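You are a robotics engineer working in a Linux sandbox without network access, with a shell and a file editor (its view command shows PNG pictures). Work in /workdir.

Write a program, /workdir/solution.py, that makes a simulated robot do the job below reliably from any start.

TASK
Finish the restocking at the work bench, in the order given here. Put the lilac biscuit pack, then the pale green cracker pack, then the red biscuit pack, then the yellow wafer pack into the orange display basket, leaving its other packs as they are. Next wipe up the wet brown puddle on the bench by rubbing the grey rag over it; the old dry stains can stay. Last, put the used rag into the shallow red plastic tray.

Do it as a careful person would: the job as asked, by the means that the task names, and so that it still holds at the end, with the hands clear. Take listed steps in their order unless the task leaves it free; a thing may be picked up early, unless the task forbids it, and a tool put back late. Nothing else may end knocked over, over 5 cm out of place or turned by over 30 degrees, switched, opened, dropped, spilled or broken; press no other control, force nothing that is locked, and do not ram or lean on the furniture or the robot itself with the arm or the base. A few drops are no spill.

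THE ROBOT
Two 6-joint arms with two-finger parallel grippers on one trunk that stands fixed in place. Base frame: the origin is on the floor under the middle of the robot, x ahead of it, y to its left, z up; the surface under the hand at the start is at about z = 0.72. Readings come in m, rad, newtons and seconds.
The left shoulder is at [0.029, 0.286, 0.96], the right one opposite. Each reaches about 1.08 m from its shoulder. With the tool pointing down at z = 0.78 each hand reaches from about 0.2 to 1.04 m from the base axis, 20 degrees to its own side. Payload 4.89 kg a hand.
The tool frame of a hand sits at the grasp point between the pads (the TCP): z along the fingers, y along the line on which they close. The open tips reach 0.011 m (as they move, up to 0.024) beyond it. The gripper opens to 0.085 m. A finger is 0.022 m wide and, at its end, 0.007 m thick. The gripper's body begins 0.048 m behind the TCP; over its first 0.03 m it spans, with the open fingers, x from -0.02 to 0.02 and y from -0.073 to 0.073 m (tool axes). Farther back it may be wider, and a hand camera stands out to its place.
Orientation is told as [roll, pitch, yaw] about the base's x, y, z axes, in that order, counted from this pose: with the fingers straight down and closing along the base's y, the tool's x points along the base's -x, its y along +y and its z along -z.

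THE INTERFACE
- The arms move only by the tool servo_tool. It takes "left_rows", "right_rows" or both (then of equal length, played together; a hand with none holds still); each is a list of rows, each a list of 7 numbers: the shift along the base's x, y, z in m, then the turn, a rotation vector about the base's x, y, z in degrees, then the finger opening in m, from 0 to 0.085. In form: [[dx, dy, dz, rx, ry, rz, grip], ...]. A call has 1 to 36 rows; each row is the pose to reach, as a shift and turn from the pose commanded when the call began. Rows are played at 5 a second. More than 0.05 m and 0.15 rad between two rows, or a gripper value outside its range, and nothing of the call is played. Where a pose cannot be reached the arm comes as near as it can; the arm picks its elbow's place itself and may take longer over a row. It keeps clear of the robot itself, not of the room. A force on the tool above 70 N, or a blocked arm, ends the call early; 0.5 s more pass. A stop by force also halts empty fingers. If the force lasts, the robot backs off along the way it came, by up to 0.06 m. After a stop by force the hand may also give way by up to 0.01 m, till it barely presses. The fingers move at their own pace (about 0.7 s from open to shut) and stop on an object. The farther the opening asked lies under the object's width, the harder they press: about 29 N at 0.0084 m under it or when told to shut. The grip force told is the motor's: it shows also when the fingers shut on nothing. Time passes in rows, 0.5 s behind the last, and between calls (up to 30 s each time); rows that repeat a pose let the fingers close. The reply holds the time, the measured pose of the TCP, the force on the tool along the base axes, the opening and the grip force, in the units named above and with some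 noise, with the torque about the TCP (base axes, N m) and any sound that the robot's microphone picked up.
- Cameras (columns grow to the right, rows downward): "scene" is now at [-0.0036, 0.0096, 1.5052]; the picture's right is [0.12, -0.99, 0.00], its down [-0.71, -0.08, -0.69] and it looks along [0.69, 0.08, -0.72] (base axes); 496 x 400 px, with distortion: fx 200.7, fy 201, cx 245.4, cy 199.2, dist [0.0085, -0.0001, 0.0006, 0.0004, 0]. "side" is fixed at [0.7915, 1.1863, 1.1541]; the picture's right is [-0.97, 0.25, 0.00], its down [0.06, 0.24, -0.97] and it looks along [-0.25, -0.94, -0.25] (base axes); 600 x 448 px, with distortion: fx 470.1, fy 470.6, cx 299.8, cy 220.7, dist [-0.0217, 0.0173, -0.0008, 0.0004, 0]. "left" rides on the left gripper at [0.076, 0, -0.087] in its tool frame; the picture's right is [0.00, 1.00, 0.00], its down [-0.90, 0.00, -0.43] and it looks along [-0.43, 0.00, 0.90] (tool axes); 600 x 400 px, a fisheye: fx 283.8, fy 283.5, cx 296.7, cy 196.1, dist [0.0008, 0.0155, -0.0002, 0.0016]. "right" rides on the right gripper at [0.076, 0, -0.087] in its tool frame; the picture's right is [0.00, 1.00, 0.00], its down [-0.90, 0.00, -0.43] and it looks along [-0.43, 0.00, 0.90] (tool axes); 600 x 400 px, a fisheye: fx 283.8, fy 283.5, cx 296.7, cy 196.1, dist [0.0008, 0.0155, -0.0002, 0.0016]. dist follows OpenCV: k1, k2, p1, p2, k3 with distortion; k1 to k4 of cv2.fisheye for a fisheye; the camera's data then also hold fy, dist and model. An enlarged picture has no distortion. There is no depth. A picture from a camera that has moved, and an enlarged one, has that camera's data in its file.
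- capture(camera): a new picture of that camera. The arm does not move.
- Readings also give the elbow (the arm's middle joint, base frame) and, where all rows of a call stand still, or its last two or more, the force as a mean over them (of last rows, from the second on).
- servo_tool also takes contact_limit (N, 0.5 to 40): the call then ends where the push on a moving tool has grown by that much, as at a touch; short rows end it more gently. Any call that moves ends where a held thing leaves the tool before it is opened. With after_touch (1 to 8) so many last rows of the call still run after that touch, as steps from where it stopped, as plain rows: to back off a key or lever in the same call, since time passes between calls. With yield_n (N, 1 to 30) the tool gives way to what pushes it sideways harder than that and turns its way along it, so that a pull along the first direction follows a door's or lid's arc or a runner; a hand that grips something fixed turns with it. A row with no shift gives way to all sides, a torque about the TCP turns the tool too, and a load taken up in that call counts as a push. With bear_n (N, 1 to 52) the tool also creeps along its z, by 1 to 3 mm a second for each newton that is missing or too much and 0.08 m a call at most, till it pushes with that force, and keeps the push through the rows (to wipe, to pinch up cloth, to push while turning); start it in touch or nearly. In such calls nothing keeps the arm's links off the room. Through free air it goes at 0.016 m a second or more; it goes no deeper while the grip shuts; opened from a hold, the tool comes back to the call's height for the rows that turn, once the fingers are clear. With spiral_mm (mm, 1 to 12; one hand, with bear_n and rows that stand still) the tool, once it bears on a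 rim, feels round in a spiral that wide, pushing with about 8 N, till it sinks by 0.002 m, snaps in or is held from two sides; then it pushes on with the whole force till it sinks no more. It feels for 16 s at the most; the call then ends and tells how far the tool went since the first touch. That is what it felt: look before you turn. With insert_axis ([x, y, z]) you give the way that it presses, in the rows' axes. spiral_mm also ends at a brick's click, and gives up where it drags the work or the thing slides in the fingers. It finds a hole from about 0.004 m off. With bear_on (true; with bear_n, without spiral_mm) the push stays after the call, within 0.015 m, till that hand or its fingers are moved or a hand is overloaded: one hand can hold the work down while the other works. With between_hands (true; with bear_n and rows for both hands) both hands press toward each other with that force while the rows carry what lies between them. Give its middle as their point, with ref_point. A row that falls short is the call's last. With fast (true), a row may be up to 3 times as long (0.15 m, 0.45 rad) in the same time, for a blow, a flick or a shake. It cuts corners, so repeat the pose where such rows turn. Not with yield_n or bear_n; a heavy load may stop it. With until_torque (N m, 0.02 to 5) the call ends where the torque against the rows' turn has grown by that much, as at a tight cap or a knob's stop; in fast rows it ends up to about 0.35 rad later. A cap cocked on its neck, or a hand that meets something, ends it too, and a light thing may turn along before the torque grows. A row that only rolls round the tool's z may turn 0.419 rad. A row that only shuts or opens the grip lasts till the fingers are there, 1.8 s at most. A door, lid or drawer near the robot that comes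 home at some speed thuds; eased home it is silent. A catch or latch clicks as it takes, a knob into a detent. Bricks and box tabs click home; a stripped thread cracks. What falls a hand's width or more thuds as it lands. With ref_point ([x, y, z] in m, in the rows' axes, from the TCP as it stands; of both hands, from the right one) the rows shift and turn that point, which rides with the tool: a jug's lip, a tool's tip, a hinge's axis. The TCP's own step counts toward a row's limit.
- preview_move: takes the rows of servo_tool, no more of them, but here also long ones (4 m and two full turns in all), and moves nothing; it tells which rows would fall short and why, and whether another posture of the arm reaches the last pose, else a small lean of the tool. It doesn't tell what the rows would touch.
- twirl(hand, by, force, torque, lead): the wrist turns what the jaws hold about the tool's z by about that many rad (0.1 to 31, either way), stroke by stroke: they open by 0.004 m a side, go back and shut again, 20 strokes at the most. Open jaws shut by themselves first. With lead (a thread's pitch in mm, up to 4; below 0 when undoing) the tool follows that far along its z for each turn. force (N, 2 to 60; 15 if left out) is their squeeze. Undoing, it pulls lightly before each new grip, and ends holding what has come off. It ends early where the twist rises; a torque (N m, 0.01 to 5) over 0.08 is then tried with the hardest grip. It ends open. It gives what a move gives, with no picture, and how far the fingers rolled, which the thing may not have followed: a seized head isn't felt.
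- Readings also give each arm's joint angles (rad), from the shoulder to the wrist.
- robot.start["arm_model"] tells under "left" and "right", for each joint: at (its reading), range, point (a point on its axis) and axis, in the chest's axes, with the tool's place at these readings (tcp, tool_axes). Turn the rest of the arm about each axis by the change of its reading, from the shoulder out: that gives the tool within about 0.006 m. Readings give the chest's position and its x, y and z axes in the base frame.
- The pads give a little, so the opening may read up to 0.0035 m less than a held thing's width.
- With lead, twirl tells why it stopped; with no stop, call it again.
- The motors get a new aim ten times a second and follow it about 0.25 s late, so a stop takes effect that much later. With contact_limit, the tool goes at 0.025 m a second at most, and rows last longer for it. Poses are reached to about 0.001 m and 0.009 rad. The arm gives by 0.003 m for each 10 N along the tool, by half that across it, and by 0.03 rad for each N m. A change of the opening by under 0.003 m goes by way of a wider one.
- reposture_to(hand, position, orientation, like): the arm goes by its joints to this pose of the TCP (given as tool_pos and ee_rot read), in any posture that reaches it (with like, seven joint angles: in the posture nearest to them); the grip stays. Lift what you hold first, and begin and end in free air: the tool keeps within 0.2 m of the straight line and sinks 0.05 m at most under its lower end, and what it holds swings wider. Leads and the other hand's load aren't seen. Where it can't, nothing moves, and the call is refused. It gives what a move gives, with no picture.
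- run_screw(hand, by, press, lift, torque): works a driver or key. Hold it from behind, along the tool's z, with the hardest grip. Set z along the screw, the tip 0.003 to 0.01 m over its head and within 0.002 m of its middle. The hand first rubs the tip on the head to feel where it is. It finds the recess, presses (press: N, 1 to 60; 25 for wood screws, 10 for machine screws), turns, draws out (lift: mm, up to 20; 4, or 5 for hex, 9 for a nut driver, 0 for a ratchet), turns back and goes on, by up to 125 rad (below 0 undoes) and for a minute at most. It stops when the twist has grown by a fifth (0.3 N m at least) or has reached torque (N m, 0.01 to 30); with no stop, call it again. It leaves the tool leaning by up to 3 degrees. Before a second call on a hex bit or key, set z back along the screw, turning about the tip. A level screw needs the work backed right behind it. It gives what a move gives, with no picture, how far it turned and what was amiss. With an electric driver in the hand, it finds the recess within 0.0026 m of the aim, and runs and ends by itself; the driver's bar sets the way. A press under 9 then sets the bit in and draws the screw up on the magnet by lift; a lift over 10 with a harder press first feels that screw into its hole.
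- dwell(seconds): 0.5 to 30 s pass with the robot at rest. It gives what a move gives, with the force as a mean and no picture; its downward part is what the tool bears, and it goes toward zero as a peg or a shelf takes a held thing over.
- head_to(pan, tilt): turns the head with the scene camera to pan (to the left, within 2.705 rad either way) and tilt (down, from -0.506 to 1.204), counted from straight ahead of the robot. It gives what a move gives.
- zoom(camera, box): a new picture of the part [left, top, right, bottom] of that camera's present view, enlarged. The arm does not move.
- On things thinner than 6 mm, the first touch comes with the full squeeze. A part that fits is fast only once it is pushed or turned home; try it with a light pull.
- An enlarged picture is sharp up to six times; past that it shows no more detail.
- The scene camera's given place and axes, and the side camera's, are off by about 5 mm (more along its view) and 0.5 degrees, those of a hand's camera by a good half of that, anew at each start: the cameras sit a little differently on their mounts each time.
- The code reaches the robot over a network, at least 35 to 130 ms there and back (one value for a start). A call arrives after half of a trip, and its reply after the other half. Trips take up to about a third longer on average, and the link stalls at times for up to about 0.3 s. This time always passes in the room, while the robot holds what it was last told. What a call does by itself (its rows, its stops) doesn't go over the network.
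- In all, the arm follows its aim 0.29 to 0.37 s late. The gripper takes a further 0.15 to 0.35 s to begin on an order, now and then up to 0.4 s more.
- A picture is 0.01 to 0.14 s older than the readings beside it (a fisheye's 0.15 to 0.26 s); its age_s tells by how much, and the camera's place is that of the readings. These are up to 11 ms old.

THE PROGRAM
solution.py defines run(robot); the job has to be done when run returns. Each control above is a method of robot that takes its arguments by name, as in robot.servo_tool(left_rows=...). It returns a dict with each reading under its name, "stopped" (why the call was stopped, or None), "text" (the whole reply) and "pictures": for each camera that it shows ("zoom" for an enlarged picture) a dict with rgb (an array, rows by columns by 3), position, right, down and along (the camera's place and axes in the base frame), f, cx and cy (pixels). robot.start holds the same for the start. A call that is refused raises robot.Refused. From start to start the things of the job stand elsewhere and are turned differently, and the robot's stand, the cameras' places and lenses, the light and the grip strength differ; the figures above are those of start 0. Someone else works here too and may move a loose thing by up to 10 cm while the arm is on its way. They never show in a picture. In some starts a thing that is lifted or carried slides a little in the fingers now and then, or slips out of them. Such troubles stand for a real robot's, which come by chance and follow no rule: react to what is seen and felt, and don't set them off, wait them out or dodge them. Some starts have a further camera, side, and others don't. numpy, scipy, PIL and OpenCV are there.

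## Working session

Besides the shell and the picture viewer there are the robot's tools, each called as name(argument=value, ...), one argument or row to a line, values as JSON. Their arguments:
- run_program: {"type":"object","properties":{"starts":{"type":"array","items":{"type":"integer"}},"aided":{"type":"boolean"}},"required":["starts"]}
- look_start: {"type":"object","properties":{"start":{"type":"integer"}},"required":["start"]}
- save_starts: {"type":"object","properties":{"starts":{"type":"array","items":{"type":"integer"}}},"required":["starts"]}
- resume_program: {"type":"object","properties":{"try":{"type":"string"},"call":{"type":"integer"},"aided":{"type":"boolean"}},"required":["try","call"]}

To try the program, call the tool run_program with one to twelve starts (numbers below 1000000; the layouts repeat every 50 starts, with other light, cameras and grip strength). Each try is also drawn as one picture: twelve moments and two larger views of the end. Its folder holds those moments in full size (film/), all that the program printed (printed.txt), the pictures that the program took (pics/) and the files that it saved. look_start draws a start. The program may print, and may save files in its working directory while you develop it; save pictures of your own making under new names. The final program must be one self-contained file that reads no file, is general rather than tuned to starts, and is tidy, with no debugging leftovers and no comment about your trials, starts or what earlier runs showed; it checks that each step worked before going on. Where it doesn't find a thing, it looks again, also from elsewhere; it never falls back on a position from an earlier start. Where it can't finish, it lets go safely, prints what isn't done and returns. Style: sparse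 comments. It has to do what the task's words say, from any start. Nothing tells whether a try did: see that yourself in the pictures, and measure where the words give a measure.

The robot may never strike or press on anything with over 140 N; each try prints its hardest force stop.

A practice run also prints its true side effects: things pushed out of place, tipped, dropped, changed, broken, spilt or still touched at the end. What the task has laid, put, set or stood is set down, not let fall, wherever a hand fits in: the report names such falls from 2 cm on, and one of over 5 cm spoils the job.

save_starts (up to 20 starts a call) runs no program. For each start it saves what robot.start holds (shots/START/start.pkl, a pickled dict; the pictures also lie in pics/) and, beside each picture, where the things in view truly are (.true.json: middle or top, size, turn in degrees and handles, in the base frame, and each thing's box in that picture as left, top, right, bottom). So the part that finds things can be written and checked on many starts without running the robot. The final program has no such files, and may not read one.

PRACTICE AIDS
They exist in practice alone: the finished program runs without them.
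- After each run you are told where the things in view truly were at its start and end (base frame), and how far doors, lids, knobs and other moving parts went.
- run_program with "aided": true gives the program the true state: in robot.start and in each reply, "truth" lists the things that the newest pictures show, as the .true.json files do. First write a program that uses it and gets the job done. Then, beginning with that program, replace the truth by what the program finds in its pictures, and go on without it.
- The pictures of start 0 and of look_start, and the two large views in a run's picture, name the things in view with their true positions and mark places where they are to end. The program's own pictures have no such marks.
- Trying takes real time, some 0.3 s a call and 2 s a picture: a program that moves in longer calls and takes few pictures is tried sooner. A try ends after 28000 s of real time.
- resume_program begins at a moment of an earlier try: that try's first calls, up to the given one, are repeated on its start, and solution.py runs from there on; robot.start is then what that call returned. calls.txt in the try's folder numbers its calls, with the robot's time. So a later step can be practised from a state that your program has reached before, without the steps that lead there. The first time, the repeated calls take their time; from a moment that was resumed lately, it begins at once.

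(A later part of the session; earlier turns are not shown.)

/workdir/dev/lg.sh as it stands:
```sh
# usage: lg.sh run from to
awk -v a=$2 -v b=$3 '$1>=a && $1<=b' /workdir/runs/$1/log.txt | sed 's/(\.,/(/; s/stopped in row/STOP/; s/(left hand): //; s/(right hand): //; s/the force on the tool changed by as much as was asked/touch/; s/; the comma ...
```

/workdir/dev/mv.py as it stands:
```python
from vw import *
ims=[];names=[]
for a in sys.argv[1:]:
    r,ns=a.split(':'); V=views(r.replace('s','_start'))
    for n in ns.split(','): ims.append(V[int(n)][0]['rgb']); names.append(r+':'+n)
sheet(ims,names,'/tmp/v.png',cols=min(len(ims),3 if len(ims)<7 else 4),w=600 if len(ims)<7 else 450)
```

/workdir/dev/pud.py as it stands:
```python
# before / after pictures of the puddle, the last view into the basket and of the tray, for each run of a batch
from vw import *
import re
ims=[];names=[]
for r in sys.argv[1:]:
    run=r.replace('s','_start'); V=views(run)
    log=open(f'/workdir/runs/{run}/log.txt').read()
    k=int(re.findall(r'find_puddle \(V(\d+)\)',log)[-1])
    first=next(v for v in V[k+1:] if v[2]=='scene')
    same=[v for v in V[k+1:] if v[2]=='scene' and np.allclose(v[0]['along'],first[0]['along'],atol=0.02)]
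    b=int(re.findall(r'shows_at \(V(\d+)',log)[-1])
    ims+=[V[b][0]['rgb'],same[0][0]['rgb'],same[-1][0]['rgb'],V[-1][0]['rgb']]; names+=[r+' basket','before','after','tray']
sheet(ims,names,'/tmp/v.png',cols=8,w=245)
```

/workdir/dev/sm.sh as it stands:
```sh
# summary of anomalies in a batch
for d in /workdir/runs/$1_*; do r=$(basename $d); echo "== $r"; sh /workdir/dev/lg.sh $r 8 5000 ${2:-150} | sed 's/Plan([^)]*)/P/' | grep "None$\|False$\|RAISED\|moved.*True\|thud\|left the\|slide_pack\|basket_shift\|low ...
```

View /tmp/v.png

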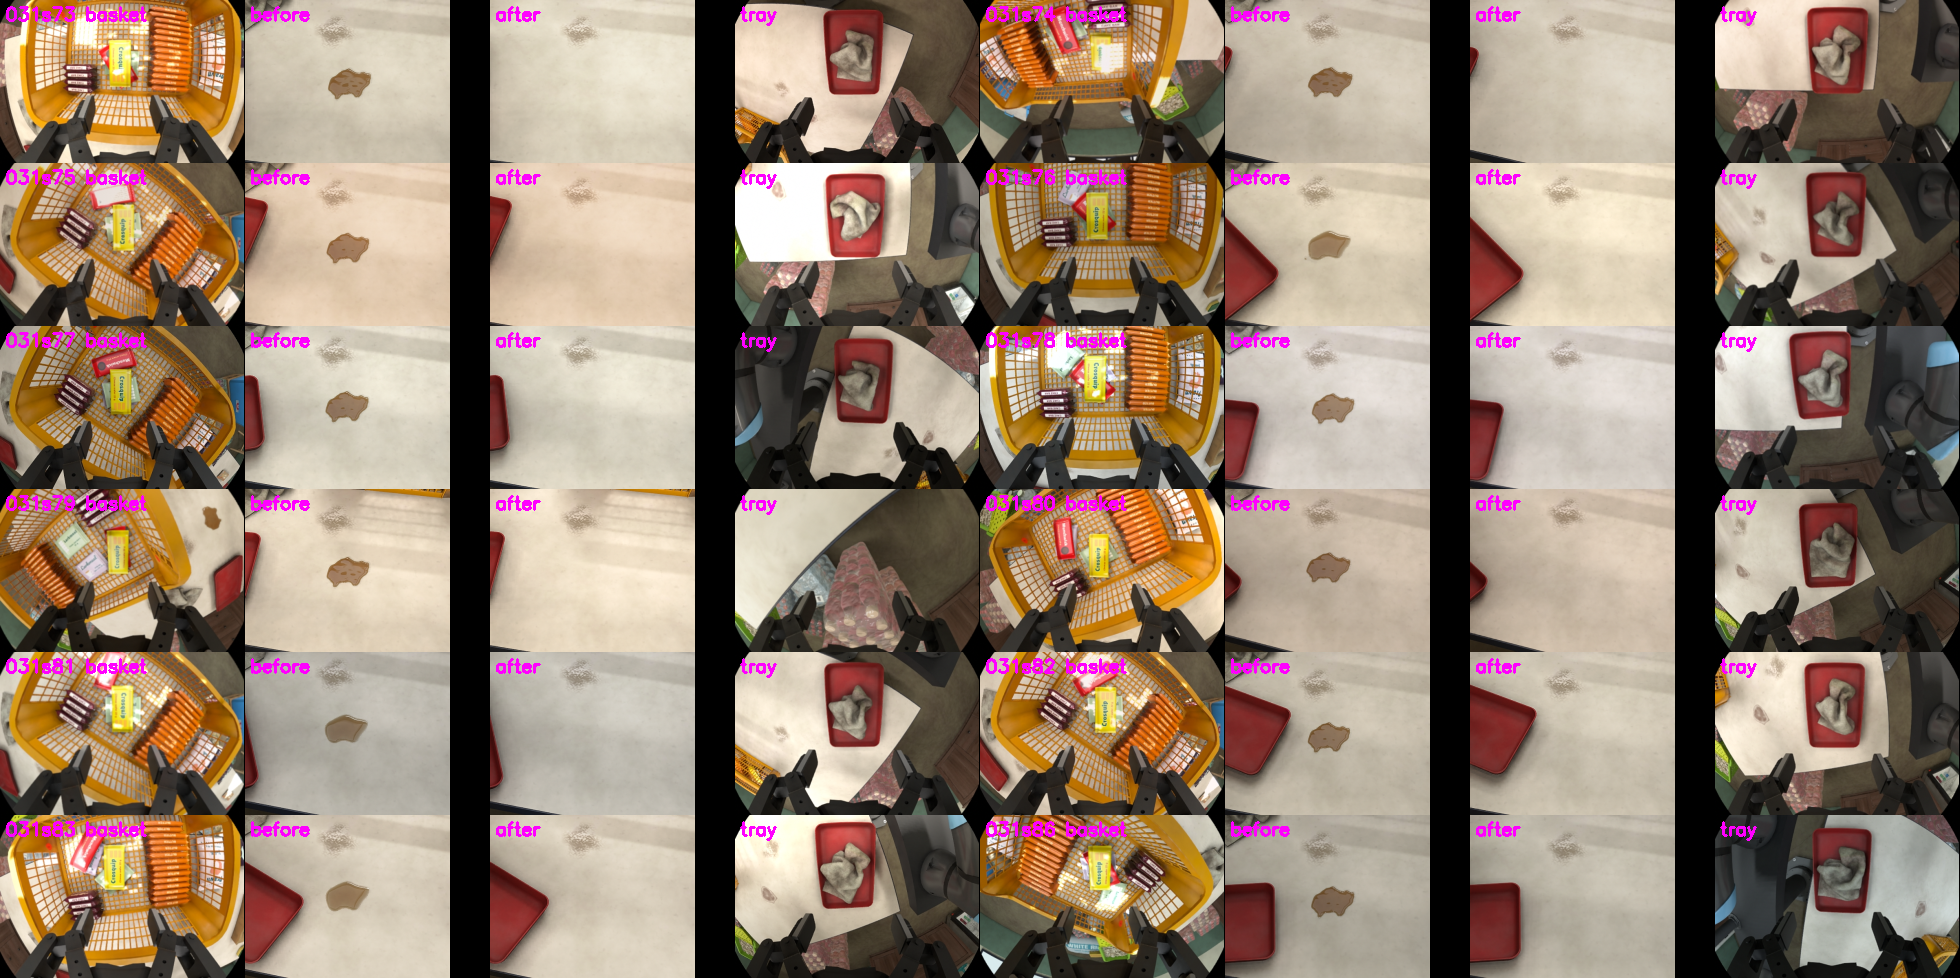

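run_program(
  starts=[79,83,87,89,100,101,102,103,104,105,107,108],
)

```text
start 79: the program ran to its end; ended at 319 s after 136 calls; force stops 0; side effects: none; picture: runs/032_start79/film.png
truly, at the start (base frame, m): tea biscuit pack middle [0.666, -0.254, 0.725], turned -84.0 degrees; orange display basket top [0.931, 0.011, 0.726], turned -179.0 degrees; cracker pack middle [0.512, -0.441, 0.725], turned 147.0 degrees; cream biscuit pack middle [0.48, -0.202, 0.727], turned 101.0 degrees; wafer pack middle [0.77, -0.358, 0.725], turned -167.0 degrees; dust rag middle [0.726, 0.337, 0.733], its own corners [[0.728, 0.314, 0.723], [0.596, 0.343, 0.723], [0.79, 0.47, 0.724], [0.815, 0.237, 0.725]], 62% lying open; red tray top [0.453, 0.409, 0.724], turned 94.0 degrees
truly, at the end (base frame, m): tea biscuit pack middle [0.906, 0.049, 0.731], turned -175.0 degrees; orange display basket top [0.931, 0.011, 0.726], turned -179.0 degrees; cracker pack middle [0.915, -0.039, 0.731], turned -175.0 degrees; cream biscuit pack middle [0.818, 0.042, 0.732], turned 93.0 degrees; wafer pack middle [0.818, 0.043, 0.743], turned -59.0 degrees; dust rag middle [0.449, 0.409, 0.746], its own corners [[0.439, 0.419, 0.745], [0.501, 0.404, 0.727], [0.454, 0.4, 0.746], [0.454, 0.437, 0.726]], 23% lying open; red tray top [0.453, 0.409, 0.724], turned 94.0 degrees; plastic tray middle [0.453, 0.409, 0.734], turned 94.0 degrees; sponge middle [0.42, -0.77, 0.736]; crisp bag middle [0.725, -0.64, 0.745], turned 94.0 degrees; cardboard tray middle [0.726, -0.715, 0.759], turned 90.0 degrees

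start 83: the program ran to its end; ended at 339 s after 132 calls; force stops 0; side effects: none; picture: runs/032_start83/film.png
truly, at the start (base frame, m): tea biscuit pack middle [0.593, -0.073, 0.725], turned -163.0 degrees; orange display basket top [0.91, -0.032, 0.726], turned 90.0 degrees; cracker pack middle [0.379, -0.406, 0.725], turned 137.0 degrees; cream biscuit pack middle [0.312, -0.273, 0.727], turned 29.0 degrees; wafer pack middle [0.63, -0.367, 0.725], turned -91.0 degrees; dust rag middle [0.626, 0.337, 0.733], its own corners [[0.628, 0.314, 0.723], [0.496, 0.342, 0.723], [0.69, 0.469, 0.724], [0.715, 0.236, 0.725]], 62% lying open; red tray top [0.33, 0.317, 0.724], turned 68.0 degrees; cake bar middle [0.789, 0.101, 0.752], turned 90.0 degrees; cake bar middle [0.809, 0.102, 0.752], turned 90.0 degrees
truly, at the end (base frame, m): tea biscuit pack middle [0.963, 0.067, 0.731], turned 142.0 degrees; cracker pack middle [0.893, -0.006, 0.731], turned 90.0 degrees; cream biscuit pack middle [0.96, 0.068, 0.743], turned 135.0 degrees; wafer pack middle [0.901, -0.001, 0.741], turned -9.0 degrees; dust rag middle [0.324, 0.325, 0.742], its own corners [[0.381, 0.287, 0.727], [0.268, 0.287, 0.727], [0.332, 0.316, 0.727], [0.404, 0.362, 0.73]], 32% lying open; red tray top [0.324, 0.317, 0.724], turned 66.0 degrees; crisp bag middle [0.625, -0.64, 0.745], turned 94.0 degrees; cardboard tray middle [0.626, -0.715, 0.759], turned 90.0 degrees; cake bar middle [0.55, -0.8, 0.733], turned 96.0 degrees; sponge middle [0.32, -0.77, 0.736]; plastic tray middle [0.324, 0.317, 0.734], turned 66.0 degrees

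start 87: the program ran to its end; ended at 297 s after 117 calls; force stops 0; side effects: none; picture: runs/032_start87/film.png
truly, at the start (base frame, m): tea biscuit pack middle [0.62, -0.284, 0.725], turned -16.0 degrees; cracker pack middle [0.444, -0.466, 0.725], turned 53.0 degrees; cream biscuit pack middle [0.409, -0.07, 0.727], turned -141.0 degrees; wafer pack middle [0.74, -0.127, 0.725], turned 8.0 degrees; dust rag middle [0.726, 0.337, 0.733], its own corners [[0.728, 0.314, 0.723], [0.596, 0.343, 0.723], [0.79, 0.47, 0.724], [0.815, 0.237, 0.725]], 62% lying open; red tray top [0.434, 0.29, 0.724], turned 155.0 degrees
truly, at the end (base frame, m): tea biscuit pack middle [0.964, -0.007, 0.731], turned -90.0 degrees; cracker pack middle [0.956, -0.009, 0.742], turned 91.0 degrees; cream biscuit pack middle [0.963, -0.004, 0.754], turned -148.0 degrees; wafer pack middle [0.951, -0.009, 0.765], turned -175.0 degrees; dust rag middle [0.448, 0.289, 0.744], its own corners [[0.455, 0.272, 0.736], [0.392, 0.318, 0.726], [0.447, 0.288, 0.727], [0.475, 0.209, 0.728]], 28% lying open; red tray top [0.434, 0.29, 0.724], turned 155.0 degrees; sponge middle [0.42, -0.77, 0.736]; crisp bag middle [0.725, -0.64, 0.745], turned 94.0 degrees; plastic tray middle [0.434, 0.29, 0.734], turned 155.0 degrees; cardboard tray middle [0.726, -0.715, 0.759], turned 90.0 degrees; cake bar middle [0.65, -0.8, 0.733], turned 96.0 degrees

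start 89: the program ran to its end; ended at 266 s after 119 calls; force stops 0; side effects: none; picture: runs/032_start89/film.png
truly, at the start (base frame, m): tea biscuit pack middle [0.601, -0.011, 0.725], turned -55.0 degrees; orange display basket top [1.01, -0.032, 0.726], turned 90.0 degrees; cracker pack middle [0.441, -0.047, 0.725], turned 32.0 degrees; cream biscuit pack middle [0.403, -0.228, 0.727], turned -80.0 degrees; wafer pack middle [0.807, -0.428, 0.725], turned -158.0 degrees; dust rag middle [0.726, 0.337, 0.733], its own corners [[0.728, 0.314, 0.723], [0.596, 0.342, 0.723], [0.79, 0.469, 0.724], [0.815, 0.236, 0.725]], 62% lying open; red tray top [0.415, 0.288, 0.724], turned 10.0 degrees
truly, at the end (base frame, m): tea biscuit pack middle [0.962, -0.007, 0.731], turned -90.0 degrees; cracker pack middle [0.955, -0.011, 0.742], turned -90.0 degrees; cream biscuit pack middle [0.959, -0.001, 0.754], turned -145.0 degrees; wafer pack middle [0.959, -0.005, 0.765], turned -149.0 degrees; dust rag middle [0.424, 0.291, 0.743], its own corners [[0.418, 0.259, 0.734], [0.374, 0.307, 0.726], [0.421, 0.266, 0.726], [0.496, 0.235, 0.729]], 29% lying open; red tray top [0.415, 0.288, 0.724], turned 10.0 degrees; sponge middle [0.42, -0.77, 0.736]; crisp bag middle [0.725, -0.64, 0.745], turned 94.0 degrees; plastic tray middle [0.415, 0.288, 0.734], turned 10.0 degrees; cardboard tray middle [0.726, -0.715, 0.759], turned 90.0 degrees

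start 100: the program ran to its end; ended at 285 s after 117 calls; force stops 0; side effects: none; picture: runs/032_start100/film.png
truly, at the start (base frame, m): tea biscuit pack middle [0.72, -0.229, 0.725], turned 115.0 degrees; cracker pack middle [0.362, -0.273, 0.725], turned -16.0 degrees; cream biscuit pack middle [0.515, -0.06, 0.727], turned -120.0 degrees; wafer pack middle [0.568, -0.36, 0.725], turned 23.0 degrees; dust rag middle [0.726, 0.387, 0.733], its own corners [[0.728, 0.364, 0.723], [0.596, 0.393, 0.723], [0.79, 0.52, 0.724], [0.815, 0.287, 0.725]], 62% lying open; red tray top [0.436, 0.462, 0.724], turned 37.0 degrees
truly, at the end (base frame, m): tea biscuit pack middle [0.971, 0.047, 0.731], turned 114.0 degrees; cracker pack middle [0.957, 0.045, 0.742], turned 105.0 degrees; cream biscuit pack middle [1.04, 0.12, 0.732], turned -10.0 degrees; wafer pack middle [0.963, 0.046, 0.752], turned 37.0 degrees; dust rag middle [0.446, 0.463, 0.747], its own corners [[0.455, 0.453, 0.743], [0.382, 0.468, 0.727], [0.453, 0.447, 0.727], [0.521, 0.434, 0.728]], 25% lying open; red tray top [0.436, 0.462, 0.724], turned 37.0 degrees; plastic tray middle [0.436, 0.462, 0.734], turned 37.0 degrees; sponge middle [0.42, -0.72, 0.736]; crisp bag middle [0.725, -0.59, 0.745], turned 94.0 degrees; cake bar middle [0.65, -0.75, 0.733], turned 96.0 degrees; cardboard tray middle [0.726, -0.665, 0.759], turned 90.0 degrees

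start 101: the program ran to its end; ended at 299 s after 117 calls; force stops 0; side effects: none; picture: runs/032_start101/film.png
truly, at the start (base frame, m): tea biscuit pack middle [0.64, -0.043, 0.725], turned -68.0 degrees; orange display basket top [0.91, -0.032, 0.726], turned 90.0 degrees; cracker pack middle [0.298, -0.107, 0.725], turned -47.0 degrees; cream biscuit pack middle [0.452, -0.256, 0.727], turned -169.0 degrees; wafer pack middle [0.503, -0.436, 0.725], turned -10.0 degrees; dust rag middle [0.626, 0.337, 0.733], its own corners [[0.628, 0.314, 0.723], [0.496, 0.342, 0.723], [0.69, 0.469, 0.724], [0.715, 0.236, 0.725]], 62% lying open; red tray top [0.312, 0.311, 0.724], turned 123.0 degrees; sandwich biscuit pack middle [0.804, -0.141, 0.753], turned 88.0 degrees; sandwich biscuit pack middle [0.819, -0.138, 0.753], turned 88.0 degrees; sandwich biscuit pack middle [0.835, -0.14, 0.753], turned 88.0 degrees; cake bar middle [0.789, 0.101, 0.752], turned 90.0 degrees; sandwich biscuit pack middle [0.85, -0.142, 0.753], turned 88.0 degrees; sandwich biscuit pack middle [0.866, -0.141, 0.753], turned 88.0 degrees; crisp bag middle [0.895, -0.309, 0.741], turned 91.0 degrees; cake bar middle [0.809, 0.102, 0.752], turned 90.0 degrees; sandwich biscuit pack middle [0.882, -0.145, 0.753], turned 89.0 degrees
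truly, at the end (base frame, m): tea biscuit pack middle [0.969, 0.036, 0.731], turned -64.0 degrees; orange display basket top [0.91, -0.032, 0.726], turned 90.0 degrees; cracker pack middle [0.893, -0.003, 0.731], turned -70.0 degrees; cream biscuit pack middle [0.897, -0.001, 0.743], turned 177.0 degrees; wafer pack middle [0.892, -0.003, 0.754], turned 16.0 degrees; dust rag middle [0.318, 0.314, 0.742], its own corners [[0.307, 0.29, 0.742], [0.29, 0.363, 0.726], [0.316, 0.312, 0.726], [0.29, 0.229, 0.73]], 31% lying open; red tray top [0.312, 0.311, 0.724], turned 123.0 degrees; crisp bag middle [0.625, -0.64, 0.745], turned 94.0 degrees; cardboard tray middle [0.626, -0.715, 0.759], turned 90.0 degrees; cake bar middle [0.55, -0.8, 0.733], turned 96.0 degrees; sponge middle [0.32, -0.77, 0.736]

start 102: the program ran to its end; ended at 261 s after 109 calls; force stops 0; side effects: none; picture: runs/032_start102/film.png
truly, at the start (base frame, m): tea biscuit pack middle [0.617, 0.033, 0.725], turned -168.0 degrees; orange display basket top [0.96, -0.082, 0.726], turned 90.0 degrees; cracker pack middle [0.389, -0.135, 0.725], turned -56.0 degrees; cream biscuit pack middle [0.331, -0.284, 0.727], turned 61.0 degrees; wafer pack middle [0.685, -0.157, 0.725], turned -22.0 degrees; dust rag middle [0.676, 0.287, 0.733], its own corners [[0.678, 0.264, 0.723], [0.546, 0.293, 0.723], [0.74, 0.42, 0.724], [0.765, 0.187, 0.725]], 62% lying open; red tray top [0.378, 0.284, 0.724], turned -89.0 degrees
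truly, at the end (base frame, m): tea biscuit pack middle [0.955, -0.043, 0.731], turned -109.0 degrees; orange display basket top [0.96, -0.082, 0.726], turned 90.0 degrees; cracker pack middle [0.948, -0.045, 0.742], turned -114.0 degrees; cream biscuit pack middle [0.955, -0.045, 0.754], turned -147.0 degrees; wafer pack middle [0.957, -0.043, 0.765], turned 37.0 degrees; dust rag middle [0.384, 0.278, 0.746], its own corners [[0.376, 0.259, 0.744], [0.388, 0.349, 0.726], [0.369, 0.28, 0.726], [0.326, 0.221, 0.729]], 27% lying open; red tray top [0.378, 0.284, 0.724], turned -89.0 degrees; crisp bag middle [0.675, -0.69, 0.745], turned 94.0 degrees; sponge middle [0.37, -0.82, 0.736]; cardboard tray middle [0.676, -0.765, 0.759], turned 90.0 degrees

start 103: the program ran to its end; ended at 254 s after 107 calls; force stops 0; side effects: none; picture: runs/032_start103/film.png
truly, at the start (base frame, m): tea biscuit pack middle [0.654, -0.05, 0.725], turned 177.0 degrees; orange display basket top [0.96, -0.082, 0.726], turned 90.0 degrees; cracker pack middle [0.49, -0.339, 0.725], turned 61.0 degrees; cream biscuit pack middle [0.429, -0.533, 0.727], turned 44.0 degrees; wafer pack middle [0.693, -0.171, 0.725], turned 131.0 degrees; dust rag middle [0.676, 0.287, 0.733], its own corners [[0.678, 0.264, 0.723], [0.546, 0.292, 0.723], [0.74, 0.419, 0.724], [0.765, 0.186, 0.725]], 62% lying open; red tray top [0.387, 0.376, 0.724], turned 7.0 degrees
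truly, at the end (base frame, m): tea biscuit pack middle [0.947, -0.044, 0.731], turned 142.0 degrees; orange display basket top [0.96, -0.082, 0.726], turned 90.0 degrees; cracker pack middle [0.944, -0.043, 0.742], turned 61.0 degrees; cream biscuit pack middle [0.946, -0.045, 0.754], turned 35.0 degrees; wafer pack middle [0.945, -0.044, 0.765], turned -147.0 degrees; dust rag middle [0.395, 0.377, 0.745], its own corners [[0.381, 0.326, 0.727], [0.344, 0.404, 0.727], [0.392, 0.355, 0.727], [0.473, 0.325, 0.729]], 28% lying open; red tray top [0.387, 0.376, 0.724], turned 7.0 degrees; plastic tray middle [0.387, 0.376, 0.734], turned 7.0 degrees; crisp bag middle [0.675, -0.69, 0.745], turned 94.0 degrees; sponge middle [0.37, -0.82, 0.736]; cardboard tray middle [0.676, -0.765, 0.759], turned 90.0 degrees

start 104: the program ran to its end; ended at 256 s after 108 calls; force stops 0; side effects: none; picture: runs/032_start104/film.png
truly, at the start (base frame, m): tea biscuit pack middle [0.68, 0.092, 0.725], turned 146.0 degrees; orange display basket top [1.01, 0.018, 0.726], turned 90.0 degrees; cracker pack middle [0.469, -0.15, 0.725], turned 52.0 degrees; cream biscuit pack middle [0.34, -0.028, 0.727], turned 88.0 degrees; wafer pack middle [0.65, -0.287, 0.725], turned -129.0 degrees; dust rag middle [0.726, 0.387, 0.733], its own corners [[0.728, 0.364, 0.723], [0.596, 0.392, 0.723], [0.79, 0.519, 0.724], [0.815, 0.286, 0.725]], 62% lying open; red tray top [0.426, 0.374, 0.724], turned 78.0 degrees
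truly, at the end (base frame, m): tea biscuit pack middle [0.96, 0.041, 0.731], turned 96.0 degrees; cracker pack middle [0.953, 0.039, 0.742], turned 96.0 degrees; cream biscuit pack middle [0.953, 0.04, 0.754], turned 15.0 degrees; wafer pack middle [1.048, 0.136, 0.73], turned 5.0 degrees; dust rag middle [0.423, 0.387, 0.746], its own corners [[0.435, 0.406, 0.734], [0.398, 0.325, 0.728], [0.427, 0.388, 0.727], [0.499, 0.43, 0.729]], 24% lying open; red tray top [0.426, 0.374, 0.724], turned 78.0 degrees; sponge middle [0.42, -0.72, 0.736]; plastic tray middle [0.426, 0.374, 0.734], turned 78.0 degrees; crisp bag middle [0.725, -0.59, 0.745], turned 94.0 degrees; cake bar middle [0.65, -0.75, 0.733], turned 96.0 degrees; cardboard tray middle [0.726, -0.665, 0.759], turned 90.0 degrees

start 105: the program ran to its end; ended at 269 s after 113 calls; force stops 0; side effects: none; picture: runs/032_start105/film.png
truly, at the start (base frame, m): tea biscuit pack middle [0.607, -0.031, 0.725], turned 22.0 degrees; cracker pack middle [0.499, -0.326, 0.725], turned 13.0 degrees; cream biscuit pack middle [0.364, -0.367, 0.727], turned -166.0 degrees; wafer pack middle [0.774, -0.336, 0.725], turned 96.0 degrees; dust rag middle [0.726, 0.387, 0.733], its own corners [[0.728, 0.364, 0.723], [0.596, 0.392, 0.723], [0.79, 0.519, 0.724], [0.815, 0.286, 0.725]], 62% lying open; red tray top [0.464, 0.5, 0.724], turned -105.0 degrees
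truly, at the end (base frame, m): tea biscuit pack middle [0.963, 0.042, 0.731], turned 112.0 degrees; cracker pack middle [0.963, 0.045, 0.742], turned 111.0 degrees; cream biscuit pack middle [0.962, 0.044, 0.754], turned 28.0 degrees; wafer pack middle [0.964, 0.044, 0.765], turned 36.0 degrees; dust rag middle [0.463, 0.512, 0.745], its own corners [[0.473, 0.516, 0.74], [0.422, 0.46, 0.728], [0.464, 0.515, 0.728], [0.539, 0.533, 0.73]], 25% lying open; red tray top [0.464, 0.5, 0.724], turned -105.0 degrees; plastic tray middle [0.464, 0.5, 0.734], turned -105.0 degrees; sponge middle [0.42, -0.72, 0.736]; crisp bag middle [0.725, -0.59, 0.745], turned 94.0 degrees; cake bar middle [0.65, -0.75, 0.733], turned 96.0 degrees; cardboard tray middle [0.726, -0.665, 0.759], turned 90.0 degrees

start 107: the program ran to its end; ended at 282 s after 112 calls; force stops 0; side effects: none; picture: runs/032_start107/film.png
truly, at the start (base frame, m): tea biscuit pack middle [0.674, -0.179, 0.725], turned 129.0 degrees; cracker pack middle [0.352, -0.113, 0.725], turned -114.0 degrees; cream biscuit pack middle [0.341, -0.472, 0.727], turned -55.0 degrees; wafer pack middle [0.679, -0.059, 0.725], turned -164.0 degrees; dust rag middle [0.676, 0.337, 0.733], its own corners [[0.678, 0.314, 0.723], [0.546, 0.343, 0.723], [0.74, 0.47, 0.724], [0.765, 0.237, 0.725]], 62% lying open; red tray top [0.372, 0.391, 0.724], turned 168.0 degrees
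truly, at the end (base frame, m): tea biscuit pack middle [0.936, 0.007, 0.731], turned -119.0 degrees; cracker pack middle [0.947, 0.004, 0.742], turned -45.0 degrees; cream biscuit pack middle [0.935, 0.003, 0.754], turned -144.0 degrees; wafer pack middle [1.017, 0.078, 0.73], turned 138.0 degrees; dust rag middle [0.384, 0.388, 0.745], its own corners [[0.389, 0.365, 0.736], [0.326, 0.421, 0.727], [0.379, 0.393, 0.727], [0.417, 0.313, 0.73]], 27% lying open; red tray top [0.372, 0.391, 0.724], turned 168.0 degrees; crisp bag middle [0.675, -0.64, 0.745], turned 94.0 degrees; plastic tray middle [0.372, 0.391, 0.734], turned 168.0 degrees; sponge middle [0.37, -0.77, 0.736]; cardboard tray middle [0.676, -0.715, 0.759], turned 90.0 degrees; cake bar middle [0.6, -0.8, 0.733], turned 96.0 degrees

start 108: the program ran to its end; ended at 419 s after 167 calls; force stops 0; side effects: none; picture: runs/032_start108/film.png
truly, at the start (base frame, m): tea biscuit pack middle [0.715, 0.13, 0.725], turned -50.0 degrees; orange display basket top [1.01, 0.018, 0.726], turned 90.0 degrees; cracker pack middle [0.374, -0.364, 0.725], turned -86.0 degrees; cream biscuit pack middle [0.466, -0.141, 0.727], turned -81.0 degrees; wafer pack middle [0.651, -0.317, 0.725], turned 176.0 degrees; dust rag middle [0.726, 0.387, 0.733], its own corners [[0.728, 0.364, 0.723], [0.596, 0.392, 0.723], [0.79, 0.519, 0.724], [0.815, 0.286, 0.725]], 62% lying open; red tray top [0.423, 0.396, 0.724], turned -117.0 degrees
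truly, at the end (base frame, m): tea biscuit pack middle [0.96, 0.043, 0.731], turned -72.0 degrees; cracker pack middle [0.959, 0.043, 0.742], turned -72.0 degrees; cream biscuit pack middle [0.959, 0.041, 0.754], turned -174.0 degrees; wafer pack middle [0.96, 0.042, 0.765], turned -178.0 degrees; dust rag middle [0.421, 0.403, 0.749], its own corners [[0.433, 0.4, 0.737], [0.379, 0.351, 0.727], [0.434, 0.403, 0.727], [0.498, 0.438, 0.727]], 24% lying open; red tray top [0.423, 0.396, 0.724], turned -117.0 degrees; sponge middle [0.42, -0.72, 0.736]; plastic tray middle [0.423, 0.396, 0.734], turned -117.0 degrees; crisp bag middle [0.725, -0.59, 0.745], turned 94.0 degrees; cake bar middle [0.65, -0.75, 0.733], turned 96.0 degrees; cardboard tray middle [0.726, -0.665, 0.759], turned 90.0 degrees
```

```bash
cd /workdir/dev && sh sm.sh 032 | grep -v "dark red"; sh lg.sh 032_start79 250 330 150; sh lg.sh 032_start83 280 340 150; grep -h "basket_shift\|refine_basket" ../runs/032_*/log.txt | grep -v "V5," | cut -c1-140
```

```text
== 032_start100
  42.0 pick (lilac,P) -> None
== 032_start101
  20.3 find_on_bench (V0,green,0.7500,.,None) -> None
  20.3 find_on_bench (V1,green,0.7500,.,None) -> None
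 145.2 pick (yellow,P) -> None
 158.3 pick (yellow,P) -> None
== 032_start102
== 032_start103
== 032_start104
== 032_start105
== 032_start107
  19.7 find_on_bench (V0,red,0.7500,.,None) -> None
  19.7 find_on_bench (V1,red,0.7500,.,None) -> None
== 032_start108
  40.0 pick (lilac,P) -> None
  86.3 slide_pack (lilac) -> True
 143.0   play left 27  [0.397 -0.339 0.960] [0.000 -0.316 -1.490] err668 F [-0.5, 0.4, 0.8] w 0.0 12.0 STOP 10 the held thing left the tool
 143.0 lay (green,P(-0.3101,0.0012)) RAISED Lost()
 211.3   play left 23  [0.814 0.013 0.956] [0.093 0.239 -2.204] err120 F [-0.9, -0.6, 2.1] w 0.0 33.5 heard: thud STOP 20 the held thing left the tool
 211.3 lay (red,P(0.2293,0.0009)) RAISED Lost()
 275.5   play left 24  [0.616 -0.312 0.929] [-0.003 -0.312 -0.071] err575 F [-0.4, 1.5, 1.6] w 0.0 25.0 STOP 8 the held thing left the tool
 275.5 lay (yellow,P(-0.3114,-0.0275)) RAISED Lost()
== 032_start79
  72.2 pick (green,P) -> None
== 032_start83
  19.6 find_on_bench (V0,red,0.7500,.,None) -> None
  52.6   play left 28  [0.623 -0.001 0.961] [0.002 0.194 -1.695] err54 F [-0.3, -0.1, 0.5] w 0.0001 26.6 heard: thud STOP 18 the held thing left the t
  52.6 lay (lilac,P(0.1938,-0.0008)) RAISED Lost()
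 111.1 pick (green,P) -> None
 182.4 basket_has_moved (V20,[0.911 -0.030 1.568]) -> True
 188.4 basket_shift (left) -> 0.0000
== 032_start87
 103.7 pick (red,P) -> None
 115.4 pick (red,P) -> None
== 032_start89
  70.0   play right 27  [0.640 0.014 0.958] [0.057 0.241 -0.824] err226 F [0.1, 1.5, 0.4] w 0.0002 19.4 heard: thud STOP 20 the held thing left the to
  70.0 lay (green,P(0.1746,0.0037)) RAISED Lost()
 252.7   play left 30 {'bear_n': 8} [0.558 0.042 0.760] [-0.007 0.000 0.056] err2 F [-2.0, -0.4, 6.3] w 0.0183 20.7
 255.4   play left 10  [0.558 0.042 0.960] [-0.002 0.002 0.056] err4 F [0.6, -0.6, -0.1] w 0.0183 20.1
 258.4   play left 11  [0.578 0.338 0.965] [-0.002 0.002 0.058] err1 F [0.0, 0.5, 0.7] w 0.0183 19.9
 258.4 rub (left,arr(674, 2)) -> None
 259.9 wipe (.) -> None
 262.3   play left 7  [0.456 0.412 0.963] [-0.002 0.002 0.058] err2 F [0.7, -0.9, 0.2] w 0.0183 19.8
 262.3 find_on_bench (V32,dark red,0.4000) -> ([0.452 0.410 1.635],0.7200,0.8542,2.2058)
 266.4   play left 15  [0.452 0.410 0.911] [0.000 0.000 1.637] err1 F [0.0, 0.6, -0.2] w 0.0149 24.5
 269.4   play left 11  [0.453 0.409 0.796] [0.000 0.000 1.637] err1 F [-1.0, -0.4, -0.1] w 0.0149 24.7
 271.6   play left 10 {'contact_limit': 3} [0.452 0.411 0.773] [-0.002 0.000 1.637] err20 F [1.1, 0.1, 2.4] w 0.0149 23.9 STOP 8 touch
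 273.3   play left 2  [0.452 0.411 0.773] [-0.002 0.000 1.637] err0 F [0.1, 0.2, -0.4] w 0.0545 0.0
 275.9   play left 9  [0.452 0.410 0.848] [-0.002 0.000 1.637] err2 F [-0.6, -0.7, -0.6] w 0.0545 0.0
 278.1   play left 7  [0.452 0.409 0.993] [0.002 -0.002 1.637] err1 F [0.2, -0.4, -0.2] w 0.0852 0.1
 278.1 lay_rag (left) -> None
 278.1 find_on_bench (V33,dark red,0.5500) -> ([0.451 0.411 1.634],0.7200,0.9882,2.5505)
 278.1 find_rag (V33,[0.451 0.411 1.634],[0.452 0.411 0.773]) -> (arr(2190, 2),arr(825, 2),[0.441 0.424])
 282.8   play left 17  [0.441 0.425 1.006] [0.002 0.148 0.004] err2 F [0.7, -0.1, -0.6] w 0.0852 0.1
 282.8 find_on_bench (V34,dark red,0.5500) -> ([0.453 0.410 1.634],0.7200,0.9914,2.5165)
 282.8 find_rag (V34,[0.453 0.410 1.634],[0.441 0.424]) -> (arr(2366, 2),arr(902, 2),[0.447 0.422])
 285.8   play left 8  [0.443 0.421 0.859] [-0.003 0.005 -0.004] err2 F [0.2, -0.8, 0.1] w 0.0852 0.0
 285.8 find_rag (V35,[0.453 0.410 1.634],[0.447 0.422]) -> (arr(2742, 2),arr(930, 2),[0.455 0.425])
 287.9   play left 5  [0.447 0.420 0.790] [-0.004 0.002 -0.004] err2 F [-0.6, -0.6, -0.2] w 0.0852 0.1
 290.2   play left 8 {'contact_limit': 6} [0.444 0.420 0.756] [-0.004 0.002 -0.004] err1 F [0.4, -0.5, 0.1] w 0.0852 0.2
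 290.2 bared_share (V36,arr(2742, 2)) -> 0.0000
 294.4   play left 7  [0.444 0.419 0.761] [0.002 0.000 -0.002] err1 F [0.8, -0.3, 0.9] w 0.0175 23.9
 294.4 take_rag (left) -> None
 296.9   play left 9  [0.446 0.418 0.964] [0.002 0.000 -0.002] err2 F [1.2, 0.3, -0.5] w 0.0175 23.2
 298.7   play left 4  [0.451 0.411 0.963] [0.000 0.000 0.061] err2 F [0.4, 0.4, -0.9] w 0.0173 22.9
 298.7 find_on_bench (V37,dark red,0.4000) -> ([0.452 0.410 1.633],0.7200,0.8332,2.1838)
 302.8   play left 15  [0.452 0.410 0.910] [-0.002 0.005 1.633] err1 F [-0.1, -0.4, 0.4] w 0.0152 17.3
 305.7   play left 11  [0.453 0.409 0.796] [-0.002 0.005 1.633] err2 F [-0.1, 0.5, -0.9] w 0.0152 17.5
 308.2   play left 10 {'contact_limit': 3} [0.454 0.410 0.766] [-0.002 0.005 1.633] err13 F [-0.6, 0.9, 0.9] w 0.0152 17.9 STOP 9 touch
 309.8   play left 2  [0.455 0.410 0.766] [-0.002 0.005 1.633] err1 F [-0.3, 0.5, 0.3] w 0.0551 0.1
 312.3   play left 9  [0.453 0.411 0.849] [-0.002 0.005 1.633] err2 F [-0.2, 0.3, 0.0] w 0.0551 0.0
 314.5   play left 7  [0.453 0.411 0.993] [-0.004 0.005 1.633] err2 F [0.9, -0.3, -0.1] w 0.0856 0.1
 314.5 lay_rag (left) -> None
 314.5 find_on_bench (V38,dark red,0.5500) -> ([0.451 0.410 1.635],0.7200,1.0000,2.5781)
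 314.5 find_rag (V38,[0.451 0.410 1.635],[0.454 0.410 0.766]) -> (arr(2090, 2),arr(878, 2),[0.451 0.414])
 314.5 stow_rag (.) -> None
 319.0   play left 16  [0.470 0.561 1.070] [0.005 -0.004 0.005] err1 F [0.0, 0.4, -0.2] w 0.0856 0.2
 319.0 let_go (.) -> None
 319.0 cpu 42.655735228999994 todo []
 280.5   play left 11  [0.468 0.068 0.964] [0.002 0.002 0.472] err0 F [0.4, -0.3, -0.3] w 0.0116 25.1
 283.5   play left 11  [0.469 0.069 0.785] [0.000 0.000 0.472] err2 F [0.2, -0.1, -0.5] w 0.0111 25.6
 285.6   play left 11 {'contact_limit': 5} [0.468 0.069 0.765] [0.000 0.002 0.473] err25 F [0.7, -0.6, 1.7] w 0.0111 24.5 STOP 8 touch
 293.4   play left 35 {'bear_n': 8} [0.371 0.094 0.758] [-0.003 0.000 0.475] err6 F [2.3, 1.0, 7.4] w 0.0111 24.1
 301.2   play left 35 {'bear_n': 8} [0.372 0.087 0.758] [-0.002 0.005 0.473] err2 F [-1.6, -0.6, 8.1] w 0.0111 23.6
 308.8   play left 34 {'bear_n': 8} [0.468 0.068 0.757] [-0.002 0.005 0.473] err1 F [-2.6, -0.3, 7.9] w 0.0111 24.9
 311.5   play left 10  [0.470 0.069 0.961] [0.000 0.002 0.473] err4 F [-0.3, 0.2, 0.1] w 0.0111 24.4
 314.3   play left 10  [0.471 0.340 0.964] [0.000 0.002 0.473] err3 F [0.2, -0.7, -0.7] w 0.0111 24.2
 314.3 rub (left,arr(617, 2)) -> None
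 315.8 wipe (.) -> None
 318.9   play left 10  [0.329 0.323 0.965] [0.000 -0.006 -0.384] err1 F [0.3, -0.5, 0.4] w 0.0109 23.1
 318.9 find_on_bench (V34,dark red,0.4000) -> ([0.324 0.319 1.137],0.7200,0.8125,2.1698)
 323.2   play left 16  [0.324 0.319 0.910] [0.117 0.012 1.133] err0 F [-0.9, -0.2, -1.2] w 0.0094 35.0
 326.1   play left 11  [0.324 0.318 0.796] [0.117 0.012 1.135] err1 F [-0.1, -0.6, -0.2] w 0.0094 34.7
 328.8   play left 10 {'contact_limit': 3} [0.324 0.320 0.761] [0.119 0.016 1.129] err8 F [-0.6, -1.0, 1.0] w 0.0094 35.1 STOP 10 touch
 330.6   play left 2  [0.324 0.319 0.762] [0.117 0.014 1.138] err0 F [0.6, 0.3, -0.4] w 0.0494 0.0
 333.2   play left 9  [0.324 0.319 0.849] [0.117 0.014 1.138] err1 F [0.4, 0.0, -0.3] w 0.0494 0.1
 335.4   play left 7  [0.322 0.319 0.994] [0.117 0.014 1.138] err2 F [0.0, 0.3, 0.1] w 0.0853 0.0
 335.4 lay_rag (left) -> None
 335.4 find_on_bench (V35,dark red,0.5500) -> ([0.323 0.318 1.141],0.7200,1.0000,2.6079)
 335.4 find_rag (V35,[0.323 0.318 1.141],[0.324 0.320 0.761]) -> (arr(2844, 2),arr(1392, 2),[0.322 0.314])
 335.4 stow_rag (.) -> None
 339.4   play left 13  [0.471 0.560 1.069] [0.000 -0.002 -0.003] err1 F [1.4, 0.7, 0.0] w 0.0853 0.0
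 339.4 let_go (.) -> None
 339.4 cpu 46.428739072 todo []
  23.9 refine_basket (V6,[0.932 0.010 3.165]) -> ([0.930 0.010 3.169],0.9318)
 188.4 refine_basket (V21,[0.911 -0.030 1.568]) -> ([0.909 -0.030 1.569],0.7426)
 188.4 basket_shift (.,left) -> 0.0000
```

```bash
cd /workdir/dev && python3 mv.py 032s79:33,38 032s83:21; cp /tmp/v.png /tmp/v1.png; python3 pud.py 032s79 032s83 032s87 032s89 032s100 032s101 032s102 032s103 032s104 032s105 032s107 032s108; cat x_drop.py
```

```text
# forced slips above the basket (practice only)
_rng=np.random.default_rng(); _dropped={}
_lay0=Job.lay
def _lay(self,kind,plan,grip):
    if not _dropped:
        seed=int(abs(self.body.robot.start['pictures']['scene']['position'][0])*1e7)
        _dropped['rng']=np.random.default_rng(seed); _dropped['kinds']=[PACKS[i] for i in _dropped['rng'].permutation(4)[:2]]
    if kind in _dropped['kinds']:
        _dropped['kinds'].remove(kind); r=_dropped['rng']; b=self.body; h=plan.hand
        self.travel(h,plan.entry,plan.rpy)
        if r.uniform()<0.5: b.go(h,plan.entry+r.uniform(0,0.6)*(plan.place-plan.entry),pace=0.03)
        else: b.go(h,plan.entry+np.array([r.uniform(-0.12,0),r.uniform(-0.08,0.03),0.01]),plan.rpy+[0,0,r.uniform(-0.3,0.3)])
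        b.grip(h,OPEN); b.grip(h,0); _say('FORCED DROP',kind.colour); raise Lost
    return _lay0(self,kind,plan,grip)
Job.lay=_lay
```

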